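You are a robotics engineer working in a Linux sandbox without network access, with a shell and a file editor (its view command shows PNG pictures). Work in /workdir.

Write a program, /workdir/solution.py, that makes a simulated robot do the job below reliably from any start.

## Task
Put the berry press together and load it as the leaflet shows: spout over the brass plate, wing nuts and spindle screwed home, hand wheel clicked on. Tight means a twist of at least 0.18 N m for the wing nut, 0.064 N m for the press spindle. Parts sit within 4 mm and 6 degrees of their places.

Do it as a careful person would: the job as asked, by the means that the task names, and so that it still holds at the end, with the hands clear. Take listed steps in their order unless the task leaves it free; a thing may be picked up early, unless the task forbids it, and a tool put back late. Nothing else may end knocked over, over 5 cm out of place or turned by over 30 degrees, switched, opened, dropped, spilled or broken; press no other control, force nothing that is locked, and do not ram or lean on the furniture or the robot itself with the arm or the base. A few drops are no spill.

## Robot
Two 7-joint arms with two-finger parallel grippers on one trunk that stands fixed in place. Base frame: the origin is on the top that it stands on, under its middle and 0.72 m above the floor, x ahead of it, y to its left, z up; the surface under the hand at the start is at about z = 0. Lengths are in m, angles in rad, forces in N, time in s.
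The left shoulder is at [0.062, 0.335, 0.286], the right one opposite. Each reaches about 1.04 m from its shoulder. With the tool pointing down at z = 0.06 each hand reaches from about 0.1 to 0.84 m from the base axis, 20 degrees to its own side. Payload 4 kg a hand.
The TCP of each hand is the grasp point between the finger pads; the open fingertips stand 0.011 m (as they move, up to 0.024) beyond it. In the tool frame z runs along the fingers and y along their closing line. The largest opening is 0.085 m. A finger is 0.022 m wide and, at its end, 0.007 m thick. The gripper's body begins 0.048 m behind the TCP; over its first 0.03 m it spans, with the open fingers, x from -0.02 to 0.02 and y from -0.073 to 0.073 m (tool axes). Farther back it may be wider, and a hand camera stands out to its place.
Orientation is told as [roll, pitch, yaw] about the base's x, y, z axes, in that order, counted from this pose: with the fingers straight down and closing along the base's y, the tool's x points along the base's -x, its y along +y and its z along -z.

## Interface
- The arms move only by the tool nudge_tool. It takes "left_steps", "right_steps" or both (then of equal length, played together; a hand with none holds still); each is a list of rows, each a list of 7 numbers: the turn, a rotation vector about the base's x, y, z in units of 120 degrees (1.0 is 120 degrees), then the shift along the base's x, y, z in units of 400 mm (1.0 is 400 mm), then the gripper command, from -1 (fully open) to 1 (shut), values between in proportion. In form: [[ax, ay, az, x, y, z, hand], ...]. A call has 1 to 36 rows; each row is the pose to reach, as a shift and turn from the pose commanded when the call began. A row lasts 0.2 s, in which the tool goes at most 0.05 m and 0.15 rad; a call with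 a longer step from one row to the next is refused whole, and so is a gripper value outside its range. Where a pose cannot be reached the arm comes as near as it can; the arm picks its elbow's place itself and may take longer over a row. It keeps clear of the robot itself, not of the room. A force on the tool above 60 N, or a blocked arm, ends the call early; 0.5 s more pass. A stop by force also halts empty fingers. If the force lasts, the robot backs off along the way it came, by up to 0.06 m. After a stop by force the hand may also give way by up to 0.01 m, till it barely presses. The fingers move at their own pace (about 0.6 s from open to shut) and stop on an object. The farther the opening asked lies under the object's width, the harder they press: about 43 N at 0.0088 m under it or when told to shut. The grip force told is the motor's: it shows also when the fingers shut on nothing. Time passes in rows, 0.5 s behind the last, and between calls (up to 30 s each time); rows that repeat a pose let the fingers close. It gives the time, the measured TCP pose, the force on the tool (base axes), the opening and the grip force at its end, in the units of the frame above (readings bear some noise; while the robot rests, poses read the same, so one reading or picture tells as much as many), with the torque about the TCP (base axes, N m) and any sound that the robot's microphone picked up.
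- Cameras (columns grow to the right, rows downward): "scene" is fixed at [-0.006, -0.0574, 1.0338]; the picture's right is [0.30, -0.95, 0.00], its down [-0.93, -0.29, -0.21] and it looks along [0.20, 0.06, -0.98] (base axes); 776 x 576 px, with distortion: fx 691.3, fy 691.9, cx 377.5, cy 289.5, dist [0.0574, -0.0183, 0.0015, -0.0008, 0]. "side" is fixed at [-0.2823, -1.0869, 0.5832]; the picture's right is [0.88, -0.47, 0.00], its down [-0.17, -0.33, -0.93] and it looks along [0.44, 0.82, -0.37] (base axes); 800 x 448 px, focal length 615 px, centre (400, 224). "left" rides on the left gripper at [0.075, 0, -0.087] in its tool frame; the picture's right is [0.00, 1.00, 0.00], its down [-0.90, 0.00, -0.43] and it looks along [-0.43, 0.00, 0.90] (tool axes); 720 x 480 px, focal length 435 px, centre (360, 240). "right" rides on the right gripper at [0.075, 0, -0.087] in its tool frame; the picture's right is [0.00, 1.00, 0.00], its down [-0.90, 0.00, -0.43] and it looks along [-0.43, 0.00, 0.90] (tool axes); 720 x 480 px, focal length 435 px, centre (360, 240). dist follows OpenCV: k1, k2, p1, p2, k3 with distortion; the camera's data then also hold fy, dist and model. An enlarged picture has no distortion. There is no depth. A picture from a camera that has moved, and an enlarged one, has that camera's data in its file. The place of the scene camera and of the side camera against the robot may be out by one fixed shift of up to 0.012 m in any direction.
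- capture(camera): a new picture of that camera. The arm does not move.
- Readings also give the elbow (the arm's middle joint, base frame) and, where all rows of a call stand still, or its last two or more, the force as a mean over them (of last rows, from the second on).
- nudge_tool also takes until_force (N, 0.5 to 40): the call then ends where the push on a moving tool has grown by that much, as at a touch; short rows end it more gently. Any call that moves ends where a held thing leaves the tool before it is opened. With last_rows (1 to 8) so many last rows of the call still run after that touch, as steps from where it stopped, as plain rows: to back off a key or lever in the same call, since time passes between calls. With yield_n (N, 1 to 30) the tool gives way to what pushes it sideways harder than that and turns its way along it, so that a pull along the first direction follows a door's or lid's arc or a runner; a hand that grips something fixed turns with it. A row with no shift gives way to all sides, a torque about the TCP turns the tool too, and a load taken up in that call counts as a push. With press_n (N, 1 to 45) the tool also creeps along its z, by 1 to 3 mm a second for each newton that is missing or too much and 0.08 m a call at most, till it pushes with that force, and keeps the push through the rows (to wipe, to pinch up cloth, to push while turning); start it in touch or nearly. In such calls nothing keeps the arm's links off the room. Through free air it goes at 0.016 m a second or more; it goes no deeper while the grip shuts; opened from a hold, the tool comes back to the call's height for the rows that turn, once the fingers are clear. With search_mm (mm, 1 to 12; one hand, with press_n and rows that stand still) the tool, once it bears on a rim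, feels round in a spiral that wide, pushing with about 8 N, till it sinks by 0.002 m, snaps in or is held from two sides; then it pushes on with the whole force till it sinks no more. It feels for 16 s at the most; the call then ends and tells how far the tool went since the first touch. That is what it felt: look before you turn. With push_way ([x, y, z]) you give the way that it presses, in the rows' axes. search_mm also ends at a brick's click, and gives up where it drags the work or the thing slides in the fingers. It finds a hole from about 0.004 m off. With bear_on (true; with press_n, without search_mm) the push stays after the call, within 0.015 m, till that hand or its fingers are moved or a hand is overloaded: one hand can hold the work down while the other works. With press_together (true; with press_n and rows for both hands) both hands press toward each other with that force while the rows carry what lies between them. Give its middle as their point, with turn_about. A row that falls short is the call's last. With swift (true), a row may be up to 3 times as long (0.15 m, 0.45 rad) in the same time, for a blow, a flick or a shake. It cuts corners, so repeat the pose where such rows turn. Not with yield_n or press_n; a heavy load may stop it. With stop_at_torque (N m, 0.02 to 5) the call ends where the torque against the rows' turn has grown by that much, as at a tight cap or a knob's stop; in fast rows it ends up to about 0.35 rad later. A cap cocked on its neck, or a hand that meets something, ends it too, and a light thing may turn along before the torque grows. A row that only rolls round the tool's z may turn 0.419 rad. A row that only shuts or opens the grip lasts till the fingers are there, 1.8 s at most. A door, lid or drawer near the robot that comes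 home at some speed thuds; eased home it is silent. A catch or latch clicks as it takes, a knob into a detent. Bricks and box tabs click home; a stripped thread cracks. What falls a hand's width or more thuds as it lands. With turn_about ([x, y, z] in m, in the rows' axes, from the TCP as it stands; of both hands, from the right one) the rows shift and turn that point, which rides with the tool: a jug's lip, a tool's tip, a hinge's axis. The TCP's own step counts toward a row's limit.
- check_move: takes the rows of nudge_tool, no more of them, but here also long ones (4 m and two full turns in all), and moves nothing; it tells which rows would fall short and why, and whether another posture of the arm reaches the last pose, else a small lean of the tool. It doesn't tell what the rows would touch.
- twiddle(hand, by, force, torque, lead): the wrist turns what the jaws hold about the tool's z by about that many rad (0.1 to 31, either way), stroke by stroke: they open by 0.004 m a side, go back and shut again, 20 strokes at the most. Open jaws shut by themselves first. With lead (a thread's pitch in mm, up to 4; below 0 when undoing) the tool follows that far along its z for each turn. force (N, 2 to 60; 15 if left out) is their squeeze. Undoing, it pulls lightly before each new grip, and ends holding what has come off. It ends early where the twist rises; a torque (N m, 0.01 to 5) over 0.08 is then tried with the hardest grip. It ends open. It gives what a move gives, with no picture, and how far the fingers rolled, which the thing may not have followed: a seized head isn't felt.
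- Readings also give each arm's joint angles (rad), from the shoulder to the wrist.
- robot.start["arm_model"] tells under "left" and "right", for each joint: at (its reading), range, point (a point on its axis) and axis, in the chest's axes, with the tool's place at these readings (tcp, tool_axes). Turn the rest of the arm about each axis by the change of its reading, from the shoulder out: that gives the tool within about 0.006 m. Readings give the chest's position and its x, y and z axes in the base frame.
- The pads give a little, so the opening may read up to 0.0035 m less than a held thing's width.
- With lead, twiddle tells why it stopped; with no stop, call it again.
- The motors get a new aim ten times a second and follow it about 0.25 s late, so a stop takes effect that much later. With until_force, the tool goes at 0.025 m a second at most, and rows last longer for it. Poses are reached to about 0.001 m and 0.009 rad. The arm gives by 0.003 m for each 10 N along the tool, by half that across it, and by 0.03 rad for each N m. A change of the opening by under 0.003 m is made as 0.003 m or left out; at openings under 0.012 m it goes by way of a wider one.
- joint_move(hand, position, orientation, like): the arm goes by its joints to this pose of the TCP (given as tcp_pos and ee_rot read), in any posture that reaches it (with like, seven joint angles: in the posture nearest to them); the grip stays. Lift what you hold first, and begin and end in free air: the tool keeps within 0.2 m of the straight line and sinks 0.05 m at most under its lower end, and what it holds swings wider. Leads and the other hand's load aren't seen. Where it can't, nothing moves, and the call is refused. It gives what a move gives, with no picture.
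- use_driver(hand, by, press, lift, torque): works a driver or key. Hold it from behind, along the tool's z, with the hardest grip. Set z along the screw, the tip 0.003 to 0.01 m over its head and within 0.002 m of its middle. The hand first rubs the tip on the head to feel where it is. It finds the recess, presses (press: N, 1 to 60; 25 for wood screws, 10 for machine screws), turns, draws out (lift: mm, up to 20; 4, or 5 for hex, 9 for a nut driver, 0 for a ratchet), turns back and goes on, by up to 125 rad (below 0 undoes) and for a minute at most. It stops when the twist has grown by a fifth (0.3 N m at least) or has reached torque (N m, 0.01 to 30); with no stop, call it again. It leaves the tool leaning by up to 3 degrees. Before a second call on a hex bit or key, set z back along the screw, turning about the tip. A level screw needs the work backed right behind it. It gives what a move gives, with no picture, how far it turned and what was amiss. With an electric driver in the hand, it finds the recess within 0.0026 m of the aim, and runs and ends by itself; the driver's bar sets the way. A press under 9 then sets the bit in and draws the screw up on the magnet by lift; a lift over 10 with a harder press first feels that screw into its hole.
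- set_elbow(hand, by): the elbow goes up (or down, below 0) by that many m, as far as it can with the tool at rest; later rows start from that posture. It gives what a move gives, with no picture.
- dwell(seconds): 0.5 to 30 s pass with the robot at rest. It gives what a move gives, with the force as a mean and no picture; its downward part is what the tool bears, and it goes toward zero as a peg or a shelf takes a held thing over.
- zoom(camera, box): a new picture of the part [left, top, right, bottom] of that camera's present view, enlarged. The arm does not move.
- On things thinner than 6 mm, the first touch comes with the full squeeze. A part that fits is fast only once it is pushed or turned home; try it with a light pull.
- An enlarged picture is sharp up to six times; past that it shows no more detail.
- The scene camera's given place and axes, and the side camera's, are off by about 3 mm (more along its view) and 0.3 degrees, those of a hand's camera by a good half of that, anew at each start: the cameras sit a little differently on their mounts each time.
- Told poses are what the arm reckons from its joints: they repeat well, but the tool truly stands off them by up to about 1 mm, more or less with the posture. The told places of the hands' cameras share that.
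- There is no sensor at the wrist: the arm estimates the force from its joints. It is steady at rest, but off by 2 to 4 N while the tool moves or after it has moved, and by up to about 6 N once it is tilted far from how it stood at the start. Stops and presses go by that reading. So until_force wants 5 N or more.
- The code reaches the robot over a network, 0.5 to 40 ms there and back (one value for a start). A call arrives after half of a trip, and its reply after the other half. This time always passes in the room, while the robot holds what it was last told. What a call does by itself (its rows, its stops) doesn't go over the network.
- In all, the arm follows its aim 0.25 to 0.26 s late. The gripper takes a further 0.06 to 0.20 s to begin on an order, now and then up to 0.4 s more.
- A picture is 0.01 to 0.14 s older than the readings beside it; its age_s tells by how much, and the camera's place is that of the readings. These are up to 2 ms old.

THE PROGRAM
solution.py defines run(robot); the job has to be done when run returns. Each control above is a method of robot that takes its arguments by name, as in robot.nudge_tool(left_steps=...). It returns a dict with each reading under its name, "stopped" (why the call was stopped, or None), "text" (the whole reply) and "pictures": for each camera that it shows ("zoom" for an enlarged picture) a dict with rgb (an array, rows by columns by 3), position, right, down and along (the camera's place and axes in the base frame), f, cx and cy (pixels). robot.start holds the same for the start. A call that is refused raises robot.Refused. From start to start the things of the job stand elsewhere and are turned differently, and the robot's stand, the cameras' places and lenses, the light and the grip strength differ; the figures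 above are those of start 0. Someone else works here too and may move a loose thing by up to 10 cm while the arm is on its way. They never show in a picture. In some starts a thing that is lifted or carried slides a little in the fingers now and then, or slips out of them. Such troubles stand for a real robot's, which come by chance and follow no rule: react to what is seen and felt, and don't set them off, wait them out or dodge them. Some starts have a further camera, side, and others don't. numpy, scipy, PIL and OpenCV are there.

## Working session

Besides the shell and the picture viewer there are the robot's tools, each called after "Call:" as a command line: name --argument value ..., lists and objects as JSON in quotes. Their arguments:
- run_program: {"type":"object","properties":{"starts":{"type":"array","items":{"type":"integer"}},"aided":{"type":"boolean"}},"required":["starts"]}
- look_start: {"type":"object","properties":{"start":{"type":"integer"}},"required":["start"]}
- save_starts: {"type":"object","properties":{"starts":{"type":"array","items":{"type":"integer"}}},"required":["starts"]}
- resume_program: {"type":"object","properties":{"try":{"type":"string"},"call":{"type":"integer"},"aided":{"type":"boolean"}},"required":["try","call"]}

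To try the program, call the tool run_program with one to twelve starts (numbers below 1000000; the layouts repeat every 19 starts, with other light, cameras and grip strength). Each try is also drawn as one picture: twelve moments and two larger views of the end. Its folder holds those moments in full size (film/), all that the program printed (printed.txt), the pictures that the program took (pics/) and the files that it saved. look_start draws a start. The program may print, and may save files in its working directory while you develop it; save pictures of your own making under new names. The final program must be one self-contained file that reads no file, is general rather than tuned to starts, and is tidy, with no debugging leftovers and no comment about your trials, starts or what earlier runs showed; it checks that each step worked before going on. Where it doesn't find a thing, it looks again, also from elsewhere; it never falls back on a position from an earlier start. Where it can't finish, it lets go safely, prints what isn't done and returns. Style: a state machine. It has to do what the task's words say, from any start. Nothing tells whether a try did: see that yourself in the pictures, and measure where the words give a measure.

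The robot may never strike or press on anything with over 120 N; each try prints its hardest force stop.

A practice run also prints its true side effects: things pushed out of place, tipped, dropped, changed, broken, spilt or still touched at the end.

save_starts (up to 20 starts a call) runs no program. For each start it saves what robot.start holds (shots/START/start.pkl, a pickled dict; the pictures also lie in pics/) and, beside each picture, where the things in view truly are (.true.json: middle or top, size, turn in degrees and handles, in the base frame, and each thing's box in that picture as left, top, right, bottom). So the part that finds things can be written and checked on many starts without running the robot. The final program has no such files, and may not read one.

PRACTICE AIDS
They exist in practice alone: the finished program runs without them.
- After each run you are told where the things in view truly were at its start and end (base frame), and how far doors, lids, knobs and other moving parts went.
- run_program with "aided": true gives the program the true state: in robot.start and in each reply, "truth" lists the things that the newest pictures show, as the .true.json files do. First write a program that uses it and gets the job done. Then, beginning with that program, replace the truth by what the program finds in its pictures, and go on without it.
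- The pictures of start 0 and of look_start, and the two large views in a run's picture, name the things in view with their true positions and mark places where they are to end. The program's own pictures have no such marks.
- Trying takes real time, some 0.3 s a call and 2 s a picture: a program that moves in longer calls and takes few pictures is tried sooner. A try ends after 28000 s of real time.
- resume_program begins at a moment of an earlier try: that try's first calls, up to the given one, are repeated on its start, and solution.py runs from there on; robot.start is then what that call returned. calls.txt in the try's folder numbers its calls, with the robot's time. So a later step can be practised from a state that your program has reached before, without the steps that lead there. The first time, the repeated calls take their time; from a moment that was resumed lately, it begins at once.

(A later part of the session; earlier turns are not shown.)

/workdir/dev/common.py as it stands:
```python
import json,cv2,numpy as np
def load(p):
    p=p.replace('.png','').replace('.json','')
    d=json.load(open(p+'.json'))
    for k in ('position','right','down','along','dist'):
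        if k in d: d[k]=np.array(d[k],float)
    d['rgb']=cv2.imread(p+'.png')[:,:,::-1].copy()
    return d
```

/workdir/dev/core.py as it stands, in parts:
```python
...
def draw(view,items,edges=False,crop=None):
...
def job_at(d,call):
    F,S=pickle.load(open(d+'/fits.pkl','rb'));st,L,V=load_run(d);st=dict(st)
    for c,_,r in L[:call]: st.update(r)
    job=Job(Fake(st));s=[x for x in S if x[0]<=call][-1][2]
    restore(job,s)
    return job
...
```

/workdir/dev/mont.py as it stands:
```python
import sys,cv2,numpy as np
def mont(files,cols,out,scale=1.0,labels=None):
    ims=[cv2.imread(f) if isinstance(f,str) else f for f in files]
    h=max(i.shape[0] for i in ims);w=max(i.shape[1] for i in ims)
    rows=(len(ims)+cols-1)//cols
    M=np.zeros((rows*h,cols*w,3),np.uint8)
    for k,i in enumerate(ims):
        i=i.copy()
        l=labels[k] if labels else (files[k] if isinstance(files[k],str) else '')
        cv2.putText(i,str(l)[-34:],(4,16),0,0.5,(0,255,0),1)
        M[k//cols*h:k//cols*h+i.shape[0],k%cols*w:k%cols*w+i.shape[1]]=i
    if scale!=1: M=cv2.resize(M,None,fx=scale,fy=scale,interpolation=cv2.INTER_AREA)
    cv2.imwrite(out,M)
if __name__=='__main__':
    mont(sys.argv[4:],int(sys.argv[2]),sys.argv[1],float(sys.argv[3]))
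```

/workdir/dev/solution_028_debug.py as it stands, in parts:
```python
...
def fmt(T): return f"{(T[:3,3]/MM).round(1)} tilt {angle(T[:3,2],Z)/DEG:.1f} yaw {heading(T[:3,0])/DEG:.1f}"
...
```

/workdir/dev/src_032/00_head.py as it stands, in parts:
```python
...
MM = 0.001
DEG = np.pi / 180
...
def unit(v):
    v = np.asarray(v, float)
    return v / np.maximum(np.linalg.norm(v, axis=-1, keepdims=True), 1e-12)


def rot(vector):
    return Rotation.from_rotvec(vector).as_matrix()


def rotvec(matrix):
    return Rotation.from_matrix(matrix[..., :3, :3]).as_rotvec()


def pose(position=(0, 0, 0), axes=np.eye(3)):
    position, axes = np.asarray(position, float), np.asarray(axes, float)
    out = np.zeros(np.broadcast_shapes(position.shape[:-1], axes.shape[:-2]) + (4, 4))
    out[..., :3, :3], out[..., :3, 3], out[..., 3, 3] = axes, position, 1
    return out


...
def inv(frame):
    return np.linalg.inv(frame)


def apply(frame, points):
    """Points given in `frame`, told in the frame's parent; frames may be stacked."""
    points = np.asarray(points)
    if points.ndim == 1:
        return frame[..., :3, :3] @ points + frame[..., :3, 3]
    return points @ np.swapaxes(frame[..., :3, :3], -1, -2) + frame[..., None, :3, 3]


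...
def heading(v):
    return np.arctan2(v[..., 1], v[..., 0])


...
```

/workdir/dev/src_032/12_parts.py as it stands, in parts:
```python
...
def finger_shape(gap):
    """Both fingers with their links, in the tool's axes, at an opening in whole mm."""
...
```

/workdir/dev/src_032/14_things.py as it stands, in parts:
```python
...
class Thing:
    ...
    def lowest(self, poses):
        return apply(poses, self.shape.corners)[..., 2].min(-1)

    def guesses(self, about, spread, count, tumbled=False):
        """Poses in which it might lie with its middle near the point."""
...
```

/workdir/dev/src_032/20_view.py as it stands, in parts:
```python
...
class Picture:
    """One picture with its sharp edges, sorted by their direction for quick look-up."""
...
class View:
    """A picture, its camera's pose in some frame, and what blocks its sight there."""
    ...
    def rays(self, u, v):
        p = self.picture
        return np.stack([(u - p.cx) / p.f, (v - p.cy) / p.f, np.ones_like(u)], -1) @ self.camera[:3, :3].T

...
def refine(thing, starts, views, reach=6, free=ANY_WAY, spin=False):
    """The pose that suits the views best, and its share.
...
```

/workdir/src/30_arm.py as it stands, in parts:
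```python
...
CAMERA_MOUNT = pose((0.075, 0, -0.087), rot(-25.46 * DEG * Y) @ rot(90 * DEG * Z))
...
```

Call:
run_program --starts '[92,93,94,96,97,98,99,100,101,102,103,104]'

```text
start 92: the program ran to its end; ended at 1021 s after 717 calls; force stops 0; side effects: none; picture: runs/035_start92/film.png
truly, at the start (base frame, m): press foot middle [0.351, -0.021, 0.07], turned -100.0 degrees; juice pan middle [0.419, 0.188, 0.022], turned -149.0 degrees; strainer plate middle [0.241, 0.171, 0.017], turned 71.0 degrees; slatted cage middle [0.231, 0.374, 0.036], turned -118.0 degrees; berry pouch middle [0.163, -0.208, 0.018], turned 63.0 degrees; press plate middle [0.262, -0.303, 0.022], turned -90.0 degrees; thrust block middle [0.231, -0.374, 0.021], turned 147.0 degrees; press yoke middle [0.356, -0.326, 0.019], turned -98.0 degrees; wing nut middle [0.365, -0.151, 0.008], turned 9.0 degrees; wing nut middle [0.484, -0.248, 0.02], turned 64.0 degrees; press spindle middle [0.463, -0.361, 0.022], turned 111.0 degrees; hand wheel middle [0.494, 0.317, 0.019], turned -96.0 degrees; berry press leaflet middle [0.621, -0.056, 0.133], turned -89.0 degrees; right berry press parts board middle [0.357, -0.295, 0.019], turned -90.0 degrees; left berry press parts board middle [0.355, 0.241, 0.005], turned -94.0 degrees
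truly, at the end (base frame, m): press foot middle [0.351, -0.021, 0.07], turned -100.0 degrees; juice pan middle [0.345, -0.02, 0.026], turned -100.0 degrees; strainer plate middle [0.357, -0.023, 0.025], turned 45.0 degrees; slatted cage middle [0.358, -0.023, 0.052], turned 143.0 degrees; berry pouch middle [0.358, -0.022, 0.05], turned 72.0 degrees; press plate middle [0.358, -0.022, 0.08], turned -44.0 degrees; thrust block middle [0.359, -0.022, 0.089], turned -156.0 degrees; press yoke middle [0.358, -0.023, 0.121], turned -100.0 degrees; wing nut middle [0.346, -0.091, 0.133], turned 49.0 degrees; wing nut middle [0.37, 0.045, 0.133], turned 151.0 degrees; press spindle middle [0.358, -0.023, 0.137], turned 58.0 degrees; hand wheel middle [0.358, -0.023, 0.169], turned -149.0 degrees; right berry press parts board middle [0.357, -0.295, 0.019], turned -90.0 degrees; left berry press parts board middle [0.355, 0.241, 0.005], turned -94.0 degrees
Setback: the left arm did not arrive (stopped in row 4 (left hand): the held thing left the tool; the commanded pose is now the measured one).
The press is together and loaded.

start 93: the program ran to its end; ended at 1399 s after 940 calls; force stops 0; side effects: none; picture: runs/035_start93/film.png
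truly, at the start (base frame, m): press foot middle [0.343, -0.052, 0.07], turned 79.0 degrees; juice pan middle [0.408, 0.144, 0.022], turned 58.0 degrees; strainer plate middle [0.2, 0.186, 0.014], turned -155.0 degrees; slatted cage middle [0.222, 0.366, 0.036], turned 4.0 degrees; berry pouch middle [0.17, -0.275, 0.018], turned -2.0 degrees; press plate middle [0.272, -0.297, 0.022], turned -89.0 degrees; thrust block middle [0.27, -0.402, 0.021], turned 139.0 degrees; press yoke middle [0.352, -0.288, 0.019], turned -89.0 degrees; wing nut middle [0.472, -0.195, 0.02], turned 86.0 degrees; wing nut middle [0.389, -0.404, 0.02], turned -130.0 degrees; press spindle middle [0.414, -0.348, 0.021], turned 76.0 degrees; hand wheel middle [0.46, 0.281, 0.019], turned -138.0 degrees; berry press leaflet middle [0.622, -0.03, 0.133], turned -90.0 degrees; left berry press parts board middle [0.358, 0.225, 0.005], turned -92.0 degrees; right berry press parts board middle [0.367, -0.288, 0.019], turned -89.0 degrees
truly, at the end (base frame, m): press foot middle [0.343, -0.052, 0.07], turned 79.0 degrees; juice pan middle [0.348, -0.054, 0.026], turned 79.0 degrees; strainer plate middle [0.334, -0.052, 0.025], turned 179.0 degrees; slatted cage middle [0.336, -0.051, 0.052], turned -102.0 degrees; berry pouch middle [0.337, -0.051, 0.05], turned -111.0 degrees; press plate middle [0.337, -0.051, 0.08], turned -50.0 degrees; thrust block middle [0.337, -0.05, 0.089], turned -105.0 degrees; press yoke middle [0.337, -0.051, 0.121], turned -101.0 degrees; wing nut middle [0.324, -0.118, 0.133], turned 136.0 degrees; wing nut middle [0.349, 0.017, 0.133], turned -30.0 degrees; press spindle middle [0.337, -0.051, 0.137], turned 99.0 degrees; hand wheel middle [0.337,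 -0.051, 0.169], turned 170.0 degrees; right berry press parts board middle [0.367, -0.288, 0.019], turned -89.0 degrees
Setback: the slatted cage is not to be seen where it was expected.
Setback: the right arm did not arrive (stopped in row 15 (right hand): the held thing left the tool; the commanded pose is now the measured one).
Setback: the press yoke did not come up with the hand.
Setback: the fingers met something on the way to the press spindle.
Setback: the hand wheel did not come up with the hand.
The press is together and loaded.

start 94: the program ran to its end; ended at 1188 s after 812 calls; force stops 0; side effects: none; picture: runs/035_start94/film.png
truly, at the start (base frame, m): press foot middle [0.247, 0.06, 0.07], turned -113.0 degrees; juice pan middle [0.431, 0.281, 0.022], turned -144.0 degrees; strainer plate middle [0.212, 0.246, 0.015], turned -24.0 degrees; slatted cage middle [0.208, 0.416, 0.037], turned 159.0 degrees; berry pouch middle [0.198, -0.123, 0.023], turned 46.0 degrees; press plate middle [0.262, -0.203, 0.022], turned -90.0 degrees; thrust block middle [0.22, -0.279, 0.021], turned -20.0 degrees; press yoke middle [0.351, -0.322, 0.018], turned 84.0 degrees; wing nut middle [0.434, -0.337, 0.007], turned 16.0 degrees; wing nut middle [0.462, -0.225, 0.02], turned 159.0 degrees; press spindle middle [0.346, -0.151, 0.021], turned 36.0 degrees; hand wheel middle [0.344, 0.438, 0.019], turned 121.0 degrees; right berry press parts board middle [0.357, -0.195, 0.019], turned -90.0 degrees; berry press leaflet middle [0.622, 0.07, 0.133], turned -90.0 degrees; left berry press parts board middle [0.362, 0.327, 0.005], turned -89.0 degrees
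truly, at the end (base frame, m): press foot middle [0.247, 0.06, 0.07], turned -113.0 degrees; juice pan middle [0.241, 0.062, 0.026], turned -113.0 degrees; strainer plate middle [0.253, 0.057, 0.025], turned -49.0 degrees; slatted cage middle [0.254, 0.058, 0.052], turned 90.0 degrees; berry pouch middle [0.252, 0.058, 0.05], turned 64.0 degrees; press plate middle [0.254, 0.058, 0.08], turned -53.0 degrees; thrust block middle [0.254, 0.057, 0.089], turned -17.0 degrees; press yoke middle [0.253, 0.058, 0.121], turned 67.0 degrees; wing nut middle [0.28, 0.121, 0.133], turned -100.0 degrees; wing nut middle [0.227, -0.006, 0.133], turned -98.0 degrees; press spindle middle [0.253, 0.058, 0.137], turned 19.0 degrees; hand wheel middle [0.253, 0.058, 0.169], turned 81.0 degrees; left berry press parts board middle [0.362, 0.327, 0.005], turned -89.0 degrees
Setback: the left arm did not arrive (stopped in row 13 (left hand): the held thing left the tool; the commanded pose is now the measured one).
Setback: the left arm did not arrive (stopped in row 14 (left hand): the held thing left the tool; the commanded pose is now the measured one).
The press is together and loaded.

start 96: the program ran to its end; ended at 917 s after 654 calls; force stops 0; side effects: none; picture: runs/035_start96/film.png
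truly, at the start (base frame, m): press foot middle [0.214, 0.059, 0.07], turned -179.0 degrees; juice pan middle [0.38, 0.223, 0.022], turned -101.0 degrees; strainer plate middle [0.217, 0.226, 0.017], turned -175.0 degrees; slatted cage middle [0.164, 0.431, 0.036], turned -78.0 degrees; berry pouch middle [0.207, -0.084, 0.028], turned -23.0 degrees; press plate middle [0.195, -0.355, 0.012], turned 17.0 degrees; thrust block middle [0.13, -0.214, 0.011], turned 42.0 degrees; press yoke middle [0.435, -0.269, 0.019], turned 106.0 degrees; wing nut middle [0.276, -0.198, 0.02], turned 97.0 degrees; wing nut middle [0.263, -0.301, 0.02], turned -26.0 degrees; press spindle middle [0.332, -0.301, 0.019], turned -31.0 degrees; hand wheel middle [0.4, 0.403, 0.019], turned -90.0 degrees; berry press leaflet middle [0.572, 0.07, 0.133], turned -90.0 degrees; left berry press parts board middle [0.31, 0.323, 0.005], turned -90.0 degrees; right berry press parts board middle [0.297, -0.19, 0.019], turned -90.0 degrees
truly, at the end (base frame, m): press foot middle [0.215, 0.06, 0.07], turned -179.0 degrees; juice pan middle [0.215, 0.067, 0.026], turned -179.0 degrees; strainer plate middle [0.215, 0.054, 0.025], turned 170.0 degrees; slatted cage middle [0.215, 0.054, 0.052], turned -107.0 degrees; berry pouch middle [0.215, 0.054, 0.05], turned -43.0 degrees; press plate middle [0.215, 0.053, 0.08], turned -81.0 degrees; thrust block middle [0.216, 0.053, 0.089], turned 7.0 degrees; press yoke middle [0.214, 0.053, 0.121], turned 1.0 degrees; wing nut middle [0.284, 0.055, 0.133], turned -123.0 degrees; wing nut middle [0.146, 0.052, 0.133], turned 28.0 degrees; press spindle middle [0.214, 0.053, 0.137], turned 63.0 degrees; hand wheel middle [0.214, 0.053, 0.169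], turned -155.0 degrees; left berry press parts board middle [0.31, 0.323, 0.005], turned -90.0 degrees
The press is together and loaded.

start 97: the program ran to its end; ended at 922 s after 635 calls; force stops 0; side effects: none; picture: runs/035_start97/film.png
truly, at the start (base frame, m): press foot middle [0.317, 0.103, 0.07], turned -159.0 degrees; juice pan middle [0.37, 0.319, 0.022], turned -154.0 degrees; strainer plate middle [0.24, 0.277, 0.017], turned -88.0 degrees; slatted cage middle [0.186, 0.443, 0.036], turned 126.0 degrees; berry pouch middle [0.197, -0.058, 0.023], turned 56.0 degrees; press plate middle [0.165, -0.166, 0.012], turned 51.0 degrees; thrust block middle [0.201, -0.308, 0.011], turned 3.0 degrees; press yoke middle [0.325, -0.139, 0.019], turned -54.0 degrees; wing nut middle [0.453, -0.249, 0.02], turned 70.0 degrees; wing nut middle [0.432, -0.185, 0.02], turned -74.0 degrees; press spindle middle [0.496, 0.007, 0.013], turned 70.0 degrees; hand wheel middle [0.477, 0.479, 0.019], turned -32.0 degrees; berry press leaflet middle [0.622, 0.12, 0.133], turned -90.0 degrees; left berry press parts board middle [0.357, 0.383, 0.005], turned -87.0 degrees; right berry press parts board middle [0.357, -0.145, 0.019], turned -90.0 degrees; right baby bottle parts board middle [0.572, 0.219, -0.19], turned -90.0 degrees
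truly, at the end (base frame, m): press foot middle [0.317, 0.103, 0.07], turned -159.0 degrees; juice pan middle [0.315, 0.109, 0.026], turned -159.0 degrees; strainer plate middle [0.32, 0.097, 0.025], turned -101.0 degrees; slatted cage middle [0.32, 0.096, 0.052], turned -57.0 degrees; berry pouch middle [0.319, 0.097, 0.05], turned 105.0 degrees; press plate middle [0.32, 0.096, 0.08], turned 89.0 degrees; thrust block middle [0.32, 0.096, 0.089], turned 5.0 degrees; press yoke middle [0.319, 0.096, 0.121], turned -159.0 degrees; wing nut middle [0.255, 0.072, 0.133], turned -105.0 degrees; wing nut middle [0.384, 0.121, 0.133], turned 152.0 degrees; press spindle middle [0.319, 0.096, 0.137], turned -141.0 degrees; hand wheel middle [0.319, 0.096, 0.169], turned -87.0 degrees; left berry press parts board middle [0.357, 0.383, 0.005], turned -87.0 degrees
The press is together and loaded.

start 98: the program ran to its end; ended at 896 s after 627 calls; force stops 0; side effects: none; picture: runs/035_start98/film.png
truly, at the start (base frame, m): press foot middle [0.279, -0.042, 0.07], turned -167.0 degrees; juice pan middle [0.353, 0.169, 0.022], turned -50.0 degrees; strainer plate middle [0.204, 0.19, 0.015], turned 80.0 degrees; slatted cage middle [0.197, 0.334, 0.036], turned 134.0 degrees; berry pouch middle [0.248, -0.222, 0.028], turned -113.0 degrees; press plate middle [0.253, -0.459, 0.012], turned -16.0 degrees; thrust block middle [0.179, -0.363, 0.011], turned -56.0 degrees; press yoke middle [0.351, -0.409, 0.019], turned -77.0 degrees; wing nut middle [0.473, -0.266, 0.02], turned -40.0 degrees; wing nut middle [0.399, -0.236, 0.02], turned -116.0 degrees; press spindle middle [0.379, -0.143, 0.011], turned 90.0 degrees; hand wheel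 middle [0.376, 0.368, 0.015], turned -76.0 degrees; berry press leaflet middle [0.622, -0.03, 0.133], turned -90.0 degrees; right berry press parts board middle [0.368, -0.303, 0.019], turned -90.0 degrees; left berry press parts board middle [0.357, 0.235, 0.005], turned -90.0 degrees
truly, at the end (base frame, m): press foot middle [0.279, -0.042, 0.07], turned -167.0 degrees; juice pan middle [0.278, -0.036, 0.026], turned -167.0 degrees; strainer plate middle [0.28, -0.049, 0.025], turned 65.0 degrees; slatted cage middle [0.281, -0.049, 0.052], turned -131.0 degrees; berry pouch middle [0.279, -0.049, 0.05], turned -74.0 degrees; press plate middle [0.282, -0.05, 0.08], turned 65.0 degrees; thrust block middle [0.281, -0.05, 0.089], turned -118.0 degrees; press yoke middle [0.281, -0.049, 0.121], turned 13.0 degrees; wing nut middle [0.213, -0.064, 0.133], turned 69.0 degrees; wing nut middle [0.348, -0.034, 0.133], turned 51.0 degrees; press spindle middle [0.281, -0.049, 0.137], turned -112.0 degrees; hand wheel middle [0.281, -0.049, 0.169], turned -84.0 degrees; right berry press parts board middle [0.368, -0.303, 0.019], turned -90.0 degrees; left berry press parts board middle [0.357, 0.235, 0.005], turned -90.0 degrees
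The press is together and loaded.

start 99: the program ran to its end; ended at 1029 s after 708 calls; force stops 0; side effects: none; picture: runs/035_start99/film.png
truly, at the start (base frame, m): press foot middle [0.317, 0.02, 0.07], turned -90.0 degrees; juice pan middle [0.402, 0.221, 0.022], turned -155.0 degrees; strainer plate middle [0.225, 0.217, 0.017], turned 161.0 degrees; slatted cage middle [0.208, 0.353, 0.04], turned -150.0 degrees; berry pouch middle [0.178, -0.194, 0.018], turned 81.0 degrees; press plate middle [0.193, -0.325, 0.017], turned 25.0 degrees; thrust block middle [0.206, -0.397, 0.011], turned -13.0 degrees; press yoke middle [0.347, -0.308, 0.019], turned -120.0 degrees; wing nut middle [0.512, -0.218, 0.01], turned -154.0 degrees; wing nut middle [0.338, -0.111, 0.011], turned -93.0 degrees; press spindle middle [0.454, -0.358, 0.017], turned -151.0 degrees; hand wheel middle [0.411, 0.412, 0.019], turned 11.0 degrees; right berry press parts board middle [0.357, -0.245, 0.019], turned -90.0 degrees; berry press leaflet middle [0.622, 0.02, 0.133], turned -90.0 degrees; left berry press parts board middle [0.322, 0.298, 0.005], turned -87.0 degrees
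truly, at the end (base frame, m): press foot middle [0.317, 0.02, 0.07], turned -90.0 degrees; juice pan middle [0.312, 0.02, 0.026], turned -90.0 degrees; strainer plate middle [0.325, 0.02, 0.025], turned 139.0 degrees; slatted cage middle [0.324, 0.02, 0.052], turned -37.0 degrees; berry pouch middle [0.324, 0.02, 0.05], turned 98.0 degrees; press plate middle [0.325, 0.02, 0.08], turned -41.0 degrees; thrust block middle [0.324, 0.021, 0.089], turned 124.0 degrees; press yoke middle [0.325, 0.021, 0.121], turned -90.0 degrees; wing nut middle [0.324, 0.089, 0.133], turned -112.0 degrees; wing nut middle [0.325, -0.049, 0.133], turned 52.0 degrees; press spindle middle [0.325, 0.021, 0.137], turned 78.0 degrees; hand wheel middle [0.325, 0.021, 0.169], turned -42.0 degrees; left berry press parts board middle [0.322, 0.298, 0.005], turned -87.0 degrees; right berry press parts board middle [0.357, -0.245, 0.019], turned -90.0 degrees
Setback: the wing nut cannot be passed on and has to be put down.
Setback: the wing nut cannot be passed on and has to be put down.
The press is together and loaded.

start 100: the program ran to its end; ended at 1106 s after 769 calls; force stops 0; side effects: none; picture: runs/035_start100/film.png
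truly, at the start (base frame, m): press foot middle [0.362, -0.056, 0.07], turned 96.0 degrees; juice pan middle [0.423, 0.163, 0.022], turned -171.0 degrees; strainer plate middle [0.168, 0.149, 0.007], turned -50.0 degrees; slatted cage middle [0.209, 0.289, 0.038], turned 52.0 degrees; berry pouch middle [0.225, -0.185, 0.028], turned -114.0 degrees; press plate middle [0.191, -0.405, 0.017], turned 136.0 degrees; thrust block middle [0.183, -0.301, 0.011], turned 27.0 degrees; press yoke middle [0.328, -0.397, 0.019], turned 98.0 degrees; wing nut middle [0.512, -0.347, 0.008], turned 76.0 degrees; wing nut middle [0.443, -0.276, 0.02], turned -166.0 degrees; press spindle middle [0.507, -0.384, 0.019], turned 18.0 degrees; hand wheel middle [0.447, 0.344, 0.019], turned 7.0 degrees; berry press leaflet middle [0.618, -0.032, 0.133], turned -89.0 degrees; right berry press parts board middle [0.357, -0.295, 0.019], turned -90.0 degrees; left berry press parts board middle [0.361, 0.244, 0.005], turned -91.0 degrees
truly, at the end (base frame, m): press foot middle [0.361, -0.056, 0.07], turned 96.0 degrees; juice pan middle [0.368, -0.056, 0.026], turned 96.0 degrees; strainer plate middle [0.355, -0.057, 0.025], turned -93.0 degrees; slatted cage middle [0.355, -0.058, 0.052], turned 141.0 degrees; berry pouch middle [0.355, -0.058, 0.05], turned -97.0 degrees; press plate middle [0.356, -0.057, 0.08], turned -177.0 degrees; thrust block middle [0.356, -0.056, 0.089], turned -47.0 degrees; press yoke middle [0.355, -0.057, 0.121], turned -84.0 degrees; wing nut middle [0.347, 0.012, 0.133], turned -131.0 degrees; wing nut middle [0.362, -0.125, 0.133], turned -46.0 degrees; press spindle middle [0.355, -0.057, 0.137], turned 47.0 degrees; hand wheel middle [0.355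, -0.057, 0.169], turned -47.0 degrees; right berry press parts board middle [0.357, -0.295, 0.019], turned -90.0 degrees; left berry press parts board middle [0.361, 0.244, 0.005], turned -91.0 degrees
Setback: the strainer plate is no longer where it was seen.
Setback: the wing nut had to be pushed into the open.
The press is together and loaded.

start 101: the program ran to its end; ended at 1049 s after 722 calls; force stops 0; side effects: none; picture: runs/035_start101/film.png
truly, at the start (base frame, m): press foot middle [0.239, 0.066, 0.07], turned -76.0 degrees; juice pan middle [0.425, 0.215, 0.022], turned 108.0 degrees; strainer plate middle [0.206, 0.26, 0.015], turned -48.0 degrees; slatted cage middle [0.224, 0.404, 0.04], turned -130.0 degrees; berry pouch middle [0.257, -0.123, 0.028], turned -75.0 degrees; press plate middle [0.177, -0.268, 0.012], turned 80.0 degrees; thrust block middle [0.22, -0.339, 0.011], turned -15.0 degrees; press yoke middle [0.47, -0.236, 0.019], turned -176.0 degrees; wing nut middle [0.372, -0.165, 0.02], turned -132.0 degrees; wing nut middle [0.38, -0.063, 0.012], turned 128.0 degrees; press spindle middle [0.502, -0.29, 0.016], turned -9.0 degrees; hand wheel middle [0.432, 0.437, 0.019], turned -174.0 degrees; berry press leaflet middle [0.621, 0.045, 0.133], turned -90.0 degrees; right berry press parts board middle [0.357, -0.195, 0.019], turned -90.0 degrees; left berry press parts board middle [0.355, 0.323, 0.005], turned -85.0 degrees
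truly, at the end (base frame, m): press foot middle [0.239, 0.066, 0.07], turned -76.0 degrees; juice pan middle [0.234, 0.065, 0.026], turned -77.0 degrees; strainer plate middle [0.246, 0.068, 0.025], turned 55.0 degrees; slatted cage middle [0.247, 0.068, 0.052], turned 163.0 degrees; berry pouch middle [0.247, 0.067, 0.05], turned -37.0 degrees; press plate middle [0.247, 0.067, 0.08], turned -9.0 degrees; thrust block middle [0.246, 0.067, 0.089], turned -138.0 degrees; press yoke middle [0.245, 0.068, 0.121], turned -76.0 degrees; wing nut middle [0.229, 0.135, 0.133], turned -3.0 degrees; wing nut middle [0.262, 0.001, 0.133], turned -19.0 degrees; press spindle middle [0.245, 0.068, 0.137], turned 38.0 degrees; hand wheel middle [0.245, 0.068, 0.169], turned 105.0 degrees; left berry press parts board middle [0.355, 0.323, 0.005], turned -85.0 degrees
Setback: the right arm did not arrive (stopped in row 7 (right hand): the held thing left the tool; the commanded pose is now the measured one).
The press is together and loaded.

start 102: the program ran to its end; ended at 2021 s after 1147 calls; force stops 0; side effects: none; picture: runs/035_start102/film.png
truly, at the start (base frame, m): press foot middle [0.344, 0.129, 0.07], turned -111.0 degrees; juice pan middle [0.352, 0.378, 0.022], turned 56.0 degrees; strainer plate middle [0.197, 0.32, 0.014], turned -177.0 degrees; slatted cage middle [0.171, 0.468, 0.036], turned 35.0 degrees; berry pouch middle [0.2, -0.04, 0.024], turned 54.0 degrees; press plate middle [0.221, -0.263, 0.022], turned -165.0 degrees; thrust block middle [0.203, -0.179, 0.016], turned -169.0 degrees; press yoke middle [0.342, -0.145, 0.019], turned -90.0 degrees; wing nut middle [0.291, -0.003, 0.007], turned -157.0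 degrees; wing nut middle [0.39, -0.014, 0.01], turned 161.0 degrees; press spindle middle [0.588, -0.154, 0.012], turned -18.0 degrees; hand wheel middle [0.364, 0.514, 0.019], turned 151.0 degrees; left berry press parts board middle [0.349, 0.408, 0.005], turned -83.0 degrees; right berry press parts board middle [0.357, -0.145, 0.019], turned -90.0 degrees; berry press leaflet middle [0.616, 0.162, 0.133], turned -90.0 degrees
truly, at the end (base frame, m): press foot middle [0.344, 0.13, 0.07], turned -111.0 degrees; juice pan middle [0.339, 0.131, 0.026], turned -111.0 degrees; strainer plate middle [0.35, 0.127, 0.025], turned -127.0 degrees; slatted cage middle [0.35, 0.127, 0.052], turned -115.0 degrees; berry pouch middle [0.352, 0.128, 0.05], turned 47.0 degrees; press plate middle [0.351, 0.127, 0.08], turned -142.0 degrees; thrust block middle [0.351, 0.126, 0.089], turned 143.0 degrees; press yoke middle [0.35, 0.127, 0.121], turned -111.0 degrees; wing nut middle [0.301, 0.027, 0.007], turned -119.0 degrees; wing nut middle [0.375, 0.191, 0.133], turned -118.0 degrees; press spindle middle [0.588, -0.154, 0.012], turned -18.0 degrees; hand wheel middle [0.364, 0.514, 0.019], turned 151.0 degrees; left berry press parts board middle [0.349, 0.408, 0.005], turned -83.0 degrees
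Setback: the left arm did not arrive (stopped in row 16 (left hand): the held thing left the tool; the commanded pose is now the measured one).
Setback: the left arm did not arrive (stopped in row 4 (left hand): the held thing left the tool; the commanded pose is now the measured one).
Setback: the right arm did not arrive (stopped in row 11 (right hand): the held thing left the tool; the commanded pose is now the measured one).
Setback: the wing nut is not to be seen where it was expected.
Setback: the wing nut had to be pushed into the open.
Setback: the wing nut had to be pushed into the open.
Setback: the wing nut had to be pushed into the open.
Setback: the wing nut had to be pushed into the open.
Setback: the wing nut had to be pushed into the open.
Setback: the wing nut had to be pushed into the open.
Setback: the wing nut had to be pushed into the open.
Setback: the wing nut had to be pushed into the open.
Setback: the wing nut had to be pushed into the open.
Setback: the wing nut had to be pushed into the open.
Not done: wing nut, press spindle, hand wheel.

start 103: the program ran to its end; ended at 912 s after 660 calls; force stops 0; side effects: none; picture: runs/035_start103/film.png
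truly, at the start (base frame, m): press foot middle [0.252, 0.048, 0.07], turned 42.0 degrees; juice pan middle [0.422, 0.278, 0.022], turned -11.0 degrees; strainer plate middle [0.209, 0.266, 0.017], turned -120.0 degrees; slatted cage middle [0.245, 0.462, 0.04], turned -139.0 degrees; berry pouch middle [0.28, -0.181, 0.028], turned -85.0 degrees; press plate middle [0.183, -0.2, 0.012], turned 102.0 degrees; thrust block middle [0.258, -0.353, 0.011], turned -23.0 degrees; press yoke middle [0.316, -0.272, 0.019], turned 156.0 degrees; wing nut middle [0.474, -0.11, 0.02], turned -76.0 degrees; wing nut middle [0.373, -0.119, 0.02], turned 102.0 degrees; press spindle middle [0.499, -0.174, 0.019], turned -27.0 degrees; hand wheel middle [0.361, 0.457, 0.019], turned -95.0 degrees; right berry press parts board middle [0.357, -0.195, 0.019], turned -90.0 degrees; berry press leaflet middle [0.624, 0.119, 0.133], turned -90.0 degrees; left berry press parts board middle [0.339, 0.361, 0.005], turned -93.0 degrees
truly, at the end (base frame, m): press foot middle [0.252, 0.048, 0.07], turned 42.0 degrees; juice pan middle [0.256, 0.044, 0.026], turned 42.0 degrees; strainer plate middle [0.247, 0.053, 0.025], turned -121.0 degrees; slatted cage middle [0.248, 0.053, 0.052], turned 78.0 degrees; berry pouch middle [0.245, 0.053, 0.05], turned -61.0 degrees; press plate middle [0.248, 0.053, 0.08], turned 101.0 degrees; thrust block middle [0.249, 0.054, 0.089], turned 51.0 degrees; press yoke middle [0.247, 0.054, 0.121], turned -138.0 degrees; wing nut middle [0.196, 0.007, 0.133], turned -2.0 degrees; wing nut middle [0.298, 0.1, 0.133], turned -97.0 degrees; press spindle middle [0.247, 0.054, 0.137], turned -6.0 degrees; hand wheel middle [0.247, 0.054, 0.169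], turned -143.0 degrees; left berry press parts board middle [0.339, 0.361, 0.005], turned -93.0 degrees
The press is together and loaded.

start 104: the program ran to its end; ended at 1019 s after 687 calls; force stops 0; side effects: none; picture: runs/035_start104/film.png
truly, at the start (base frame, m): press foot middle [0.235, -0.04, 0.07], turned -23.0 degrees; juice pan middle [0.314, 0.316, 0.022], turned 88.0 degrees; strainer plate middle [0.255, 0.17, 0.017], turned -117.0 degrees; slatted cage middle [0.168, 0.315, 0.035], turned -136.0 degrees; berry pouch middle [0.2, -0.2, 0.024], turned -122.0 degrees; press plate middle [0.262, -0.303, 0.022], turned -90.0 degrees; thrust block middle [0.208, -0.401, 0.018], turned 54.0 degrees; press yoke middle [0.342, -0.295, 0.019], turned -90.0 degrees; wing nut middle [0.507, -0.305, 0.013], turned -12.0 degrees; wing nut middle [0.475, -0.216, 0.02], turned -166.0 degrees; press spindle middle [0.457, -0.422, 0.015], turned -54.0 degrees; hand wheel middle [0.456, 0.168, 0.019], turned 11.0 degrees; berry press leaflet middle [0.629, 0.0, 0.133], turned -90.0 degrees; right berry press parts board middle [0.357, -0.295, 0.019], turned -90.0 degrees; left berry press parts board middle [0.349, 0.276, 0.005], turned -86.0 degrees
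truly, at the end (base frame, m): press foot middle [0.235, -0.04, 0.07], turned -23.0 degrees; juice pan middle [0.234, -0.046, 0.026], turned -23.0 degrees; strainer plate middle [0.239, -0.035, 0.025], turned -150.0 degrees; slatted cage middle [0.239, -0.034, 0.052], turned -114.0 degrees; berry pouch middle [0.237, -0.034, 0.05], turned 178.0 degrees; press plate middle [0.239, -0.034, 0.08], turned -33.0 degrees; thrust block middle [0.239, -0.035, 0.089], turned -94.0 degrees; press yoke middle [0.238, -0.033, 0.121], turned 157.0 degrees; wing nut middle [0.175, -0.007, 0.133], turned -97.0 degrees; wing nut middle [0.302, -0.061, 0.133], turned -120.0 degrees; press spindle middle [0.238, -0.033, 0.137], turned 34.0 degrees; hand wheel middle [0.238, -0.033, 0.169], turned -40.0 degrees; right berry press parts board middle [0.357, -0.295, 0.019], turned -90.0 degrees; left berry press parts board middle [0.349, 0.276, 0.005], turned -86.0 degrees
Setback: the wing nut cannot be passed on and has to be put down.
The press is together and loaded.
```

View /workdir/runs/035_start102/film.png

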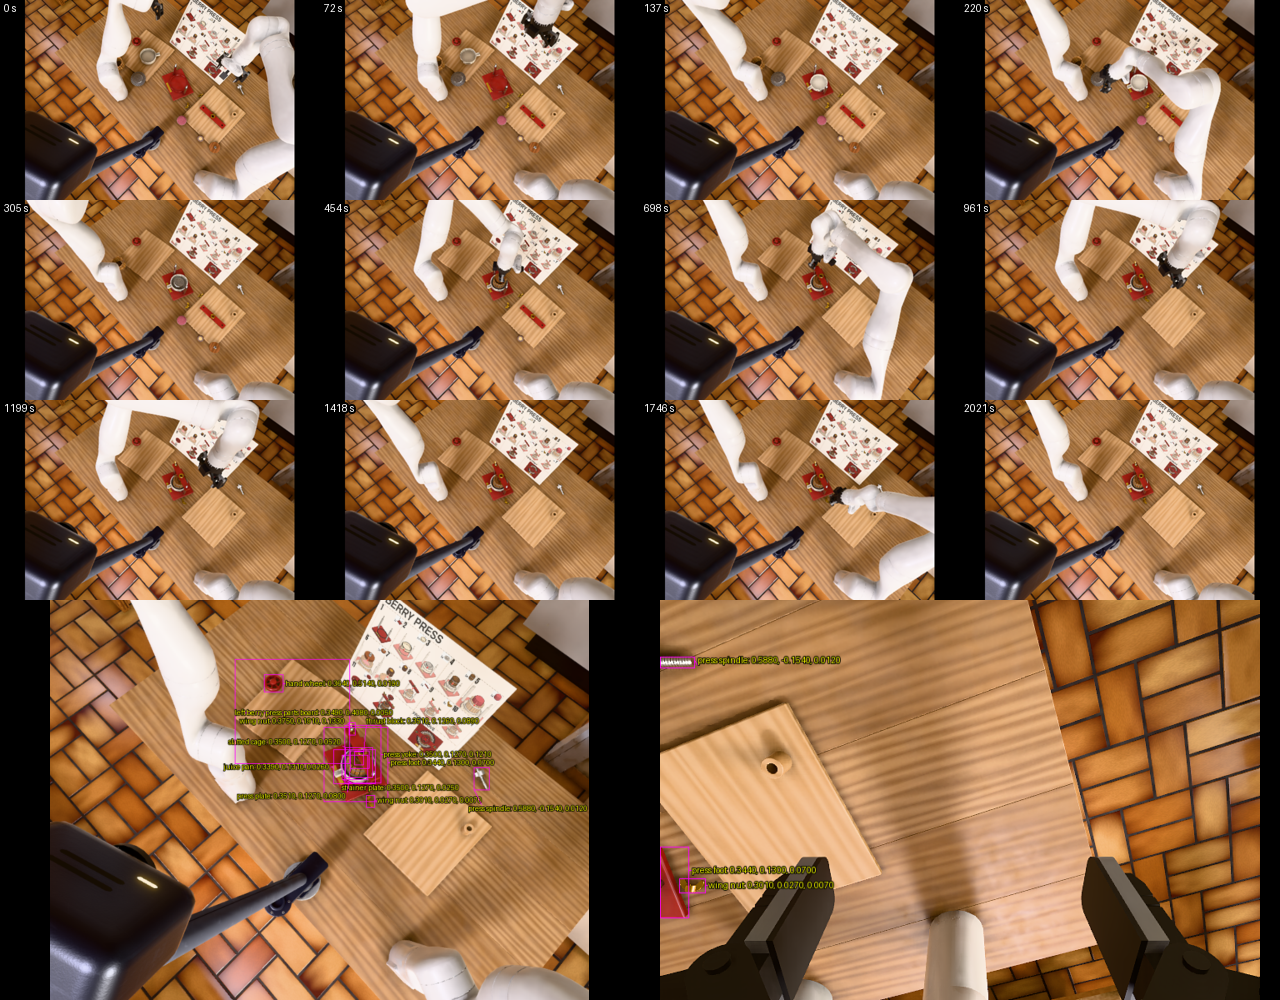

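```bash
cd /workdir/dev && cat > raw.py <<'E'
"""pictures of a final-build run, by call number"""
from core import *
def pics(d):
    P=sorted((p for p in glob.glob(d+'/pics/*.png') if '/000_' not in p),key=lambda p:int(p.split('/')[-1].split('_')[0]))
    C=[l.split() for l in open(d+'/calls.txt')];return dict(zip([int(c[0]) for c in C if c[-1] in('zoom','capture')],P)),C
def cam(D): return pose(D['position'],rot(rotvec(np.column_stack([D['right'],D['down'],D['along']]))))
def vw(f,gap=85):
    D=load(f);return View(Picture(D),cam(D),[(finger_shape(gap),cam(D)@inv(CAMERA_MOUNT))])
if __name__=='__main__':
    pic,C=pics(sys.argv[1]);out=''
    for c in C[int(sys.argv[2])-1:int(sys.argv[3])]:
        n=int(c[0])
        if c[-1]=='zoom':
            j=json.load(open(pic[n][:-3]+'json'))
            out+=f" Z{n}" if j['position'][2]>.33 else f"\n{n} {c[1]} zoom f{j['f']:.0f} {np.round(j['position'],3)}"
        else: out+=' '+{'capture':'P','check_move':'.','nudge_tool':'n'}.get(c[-1],c[-1])
    print(out)
E
python raw.py ../runs/035_start102 520 1147
```

```text
520 744.7 zoom f1250 [ 0.32  -0.071  0.145] n n
523 748.4 zoom f1076 [ 0.32  -0.071  0.112] n . n n
528 762.4 zoom f1076 [ 0.372 -0.1    0.058] . n
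531 766.0 zoom f1726 [ 0.446 -0.362  0.204] n
533 767.4 zoom f1740 [ 0.446 -0.412  0.116] n
535 769.4 zoom f1265 [ 0.449 -0.343  0.137] n n
538 773.3 zoom f1105 [ 0.448 -0.315  0.121] n n . n n joint_move
545 792.9 zoom f1105 [ 0.448 -0.315  0.121] . n n . n n n n . n . n Z558 n Z560 . n
563 826.5 zoom f1457 [0.413 0.012 0.211] n
565 828.1 zoom f1450 [ 0.478 -0.103  0.211] n . n n . n P . n P . n P . n P . n Z584 n Z586 . n n . n P . n P . n P . n P . n Z604 n Z606 . n Z609 n Z611 . n
614 906.7 zoom f1437 [ 0.274 -0.1    0.16 ] n
616 908.3 zoom f1443 [ 0.406 -0.099  0.16 ] . n n n n . n n . n P . n P . n P . n P . n Z639 n Z641 . n n . n P . n P . n P . n P . n Z659 n Z661 . n Z664 n Z666 . n
669 1001.6 zoom f1443 [0.284 0.103 0.203] n
671 1003.2 zoom f1443 [0.4   0.037 0.203] . n n n n n . n n . n P . n P . n P . n P . n Z695 n Z697 . n n . n P . n P . n P . n P . n Z715 n Z717 . n Z720 n Z722 . n
725 1119.8 zoom f1440 [0.388 0.015 0.201] n
727 1121.4 zoom f1440 [0.293 0.108 0.201] . n joint_move . n n n n . n n . n P . n P . n P . n P . n n Z754 n Z756 . n n n . n P . n P . n P . n P . n Z775 n Z777 . n . n Z782 n Z784 . n . n
789 1249.4 zoom f1450 [0.361 0.076 0.203] n
791 1251.1 zoom f1437 [ 0.326 -0.051  0.202] . n n n n . n n n . n P . n P . n P . n P . n Z815 n Z817 . n n . n P . n P . n P . n P . n Z835 n Z837 . n Z840 n Z842 . n
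845 1353.7 zoom f1440 [0.332 0.099 0.203] n
847 1355.3 zoom f1443 [ 0.366 -0.028  0.203] . n . n n n n n . n n n . n P . n P . n P . n P . n Z874 n Z876 . n n . n P . n P . n P . n P . n Z894 n Z896 . n Z899 n Z901 . n
904 1470.0 zoom f1443 [0.294 0.1   0.203] n
906 1471.7 zoom f1440 [0.388 0.006 0.203] . n n n n n . n joint_move n . n P . n P . n P . n P . n Z931 n Z933 . n n . n P . n P . n P . n P . n Z951 n Z953 . n Z956 n Z958 . n
961 1583.5 zoom f1440 [ 0.357 -0.138  0.148] n
963 1585.1 zoom f1450 [ 0.23  -0.104  0.148] . n . n n n n . n n . n P . n P . n P . n P . n Z988 n Z990 . n n . n P . n P . n P . n P . n Z1008 n Z1010 . n Z1013 n Z1015 . n
1018 1706.6 zoom f1440 [ 0.412 -0.101  0.149] n
1020 1708.3 zoom f1443 [ 0.285 -0.134  0.15 ] . n . n n n n . n n . n P . n P . n P . n P . n Z1045 n Z1047 . n n . n P . n P . n P . n P . n Z1065 n Z1067 . n Z1070 n Z1072 . n
1075 1829.4 zoom f1443 [0.397 0.006 0.2  ] n
1077 1831.0 zoom f1440 [0.303 0.1   0.199] . n joint_move . n n n n n . n n joint_move n . n P . n P . n P . n P . n Z1106 n Z1108 . n n . n P . n P . n P . n P . n Z1126 n Z1128 . n Z1131 n Z1133 . n
1136 1965.8 zoom f1443 [0.382 0.016 0.202] n
1138 1967.4 zoom f1440 [0.288 0.11  0.203] . n n n n n . n n
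```

```bash
cd /workdir/dev && cat > t45.py <<'E'
from raw import *
d='../runs/035_start102';pic,C=pics(d);job=job_at('../runs/028_start64',352);p=job.parts[8];ims=[];P=[]
print([(t.name,fmt(t.pose)) for t in (job.foot,*job.boards)])
for c in(614,669,725,789,845,904,961,1018,1075,1136):
    V=[vw(pic[c]),vw(pic[c+2])];A=0;b=0
    for v in V:
        r=unit(v.rays(np.array(v.picture.width/2),np.array(v.picture.height/2)));M=np.eye(3)-np.outer(r,r);A=A+M;b=b+M@v.eye
    at,s=refine(p,p.guesses(np.linalg.solve(A,b),.003,1500,True),V,spin=True);P.append(at)
    print(c,(apply(at,p.shape.centre)/MM).round(1),fmt(at),'axis',round(heading(at[:3,2])/DEG),round(s,2),'lowest',round(p.lowest(at)/MM,1));ims.append(cv2.resize(draw(V[0],[(p.shape,at)]),None,fx=.5,fy=.5,interpolation=cv2.INTER_AREA))
mont(ims,4,'/workdir/view/a.png');pickle.dump(P,open('p102.pkl','wb'))
E
python t45.py; grep -n "def nut_shape" -A16 ../src/12_parts.py
```

```text
[('press foot', '[351.3 126.3   0. ] tilt 0.0 yaw -111.0'), ('board', '[ 356.7 -145.7    0. ] tilt 0.0 yaw -0.1'), ('board', '[349.  407.1   0. ] tilt 0.0 yaw -173.5')]
614 [338.1  41.6  17.5] [336.3  37.2  25.7] tilt 150.3 yaw 67.1 axis 68 0.73 lowest 1.5
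669 [318.   24.3   8. ] [308.6  25.5   8. ] tilt 89.8 yaw 82.9 axis -7 0.7 lowest 0.0
725 [305.6  22.6   8.8] [297.1  26.7   8.8] tilt 90.0 yaw 64.3 axis -26 0.7 lowest 0.8
789 [291.3  24.9   8. ] [281.9  26.2   8.7] tilt 94.3 yaw 80.0 axis -8 0.37 lowest -1.7
845 [298.8  20.7   6.6] [289.6  22.8   6.5] tilt 89.1 yaw -102.6 axis -13 0.41 lowest -1.5
904 [306.1  16.1   8.7] [297.   19.    8.7] tilt 89.8 yaw -107.6 axis -18 0.68 lowest 0.7
961 [327.4  17.4   8.5] [318.2  19.7   8.5] tilt 90.1 yaw 76.1 axis -14 0.6 lowest 0.3
1018 [310.8  19.7   8.6] [301.8  22.6   8.6] tilt 90.3 yaw 72.5 axis -17 0.72 lowest 0.6
1075 [315.2  17.2   7.6] [309.2  22.4  12.8] tilt 122.9 yaw -131.2 axis -41 0.67 lowest 0.8
1136 [300.1  23.8   8.2] [292.3  29.2   8.2] tilt 90.3 yaw -124.7 axis -35 0.68 lowest 0.2
69:def nut_shape():
70-    """The wings stand along x."""
71-    s = Shape(0.8).tube(8, 0, 9.6, bore=4.3).wall(8, 1, 9).ring(8, 9.5).ring(8, 0.5)
72-    s.ring(4.3, 9.5).ring(5, 10.1).ring(4.3, 0.4)
73-    wing = [(8.2, 2.2), (11.7, 3.3), (17.8, 9.9), (17.9, 17.6), (13.4, 19), (6.9, 10.9)]
74-    for side in (-1, 1):
75-        s.hull([(side * x, y, z) for x, z in wing for y in (-1.85, 1.85)])
76-        for y, ((x0, z0), (x1, z1)) in itertools.product((-1.85, 1.85), zip(wing, wing[1:])):
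77-            s.line((side * x0, y, z0), (side * x1, y, z1))
78-        for x, z in wing[2:5]:
79-            s.line((side * x, -1.6, z), (side * x, 1.6, z))
80-    return s
81-
82-
83-def spindle_shape():
84-    s = Shape(0.8).tube(4.4, 0, 2).tube(5.5, 1.5, 45).tube(13.4, 44.2, 56.5).tube(12.6, 56, 57.3)
85-    s.tube(5, 56, 67.2).tube(4, 67, 68.2).wall(5.9, 2, 40).wall(13.8, 45, 56).wall(5, 57.7, 66.7)
```

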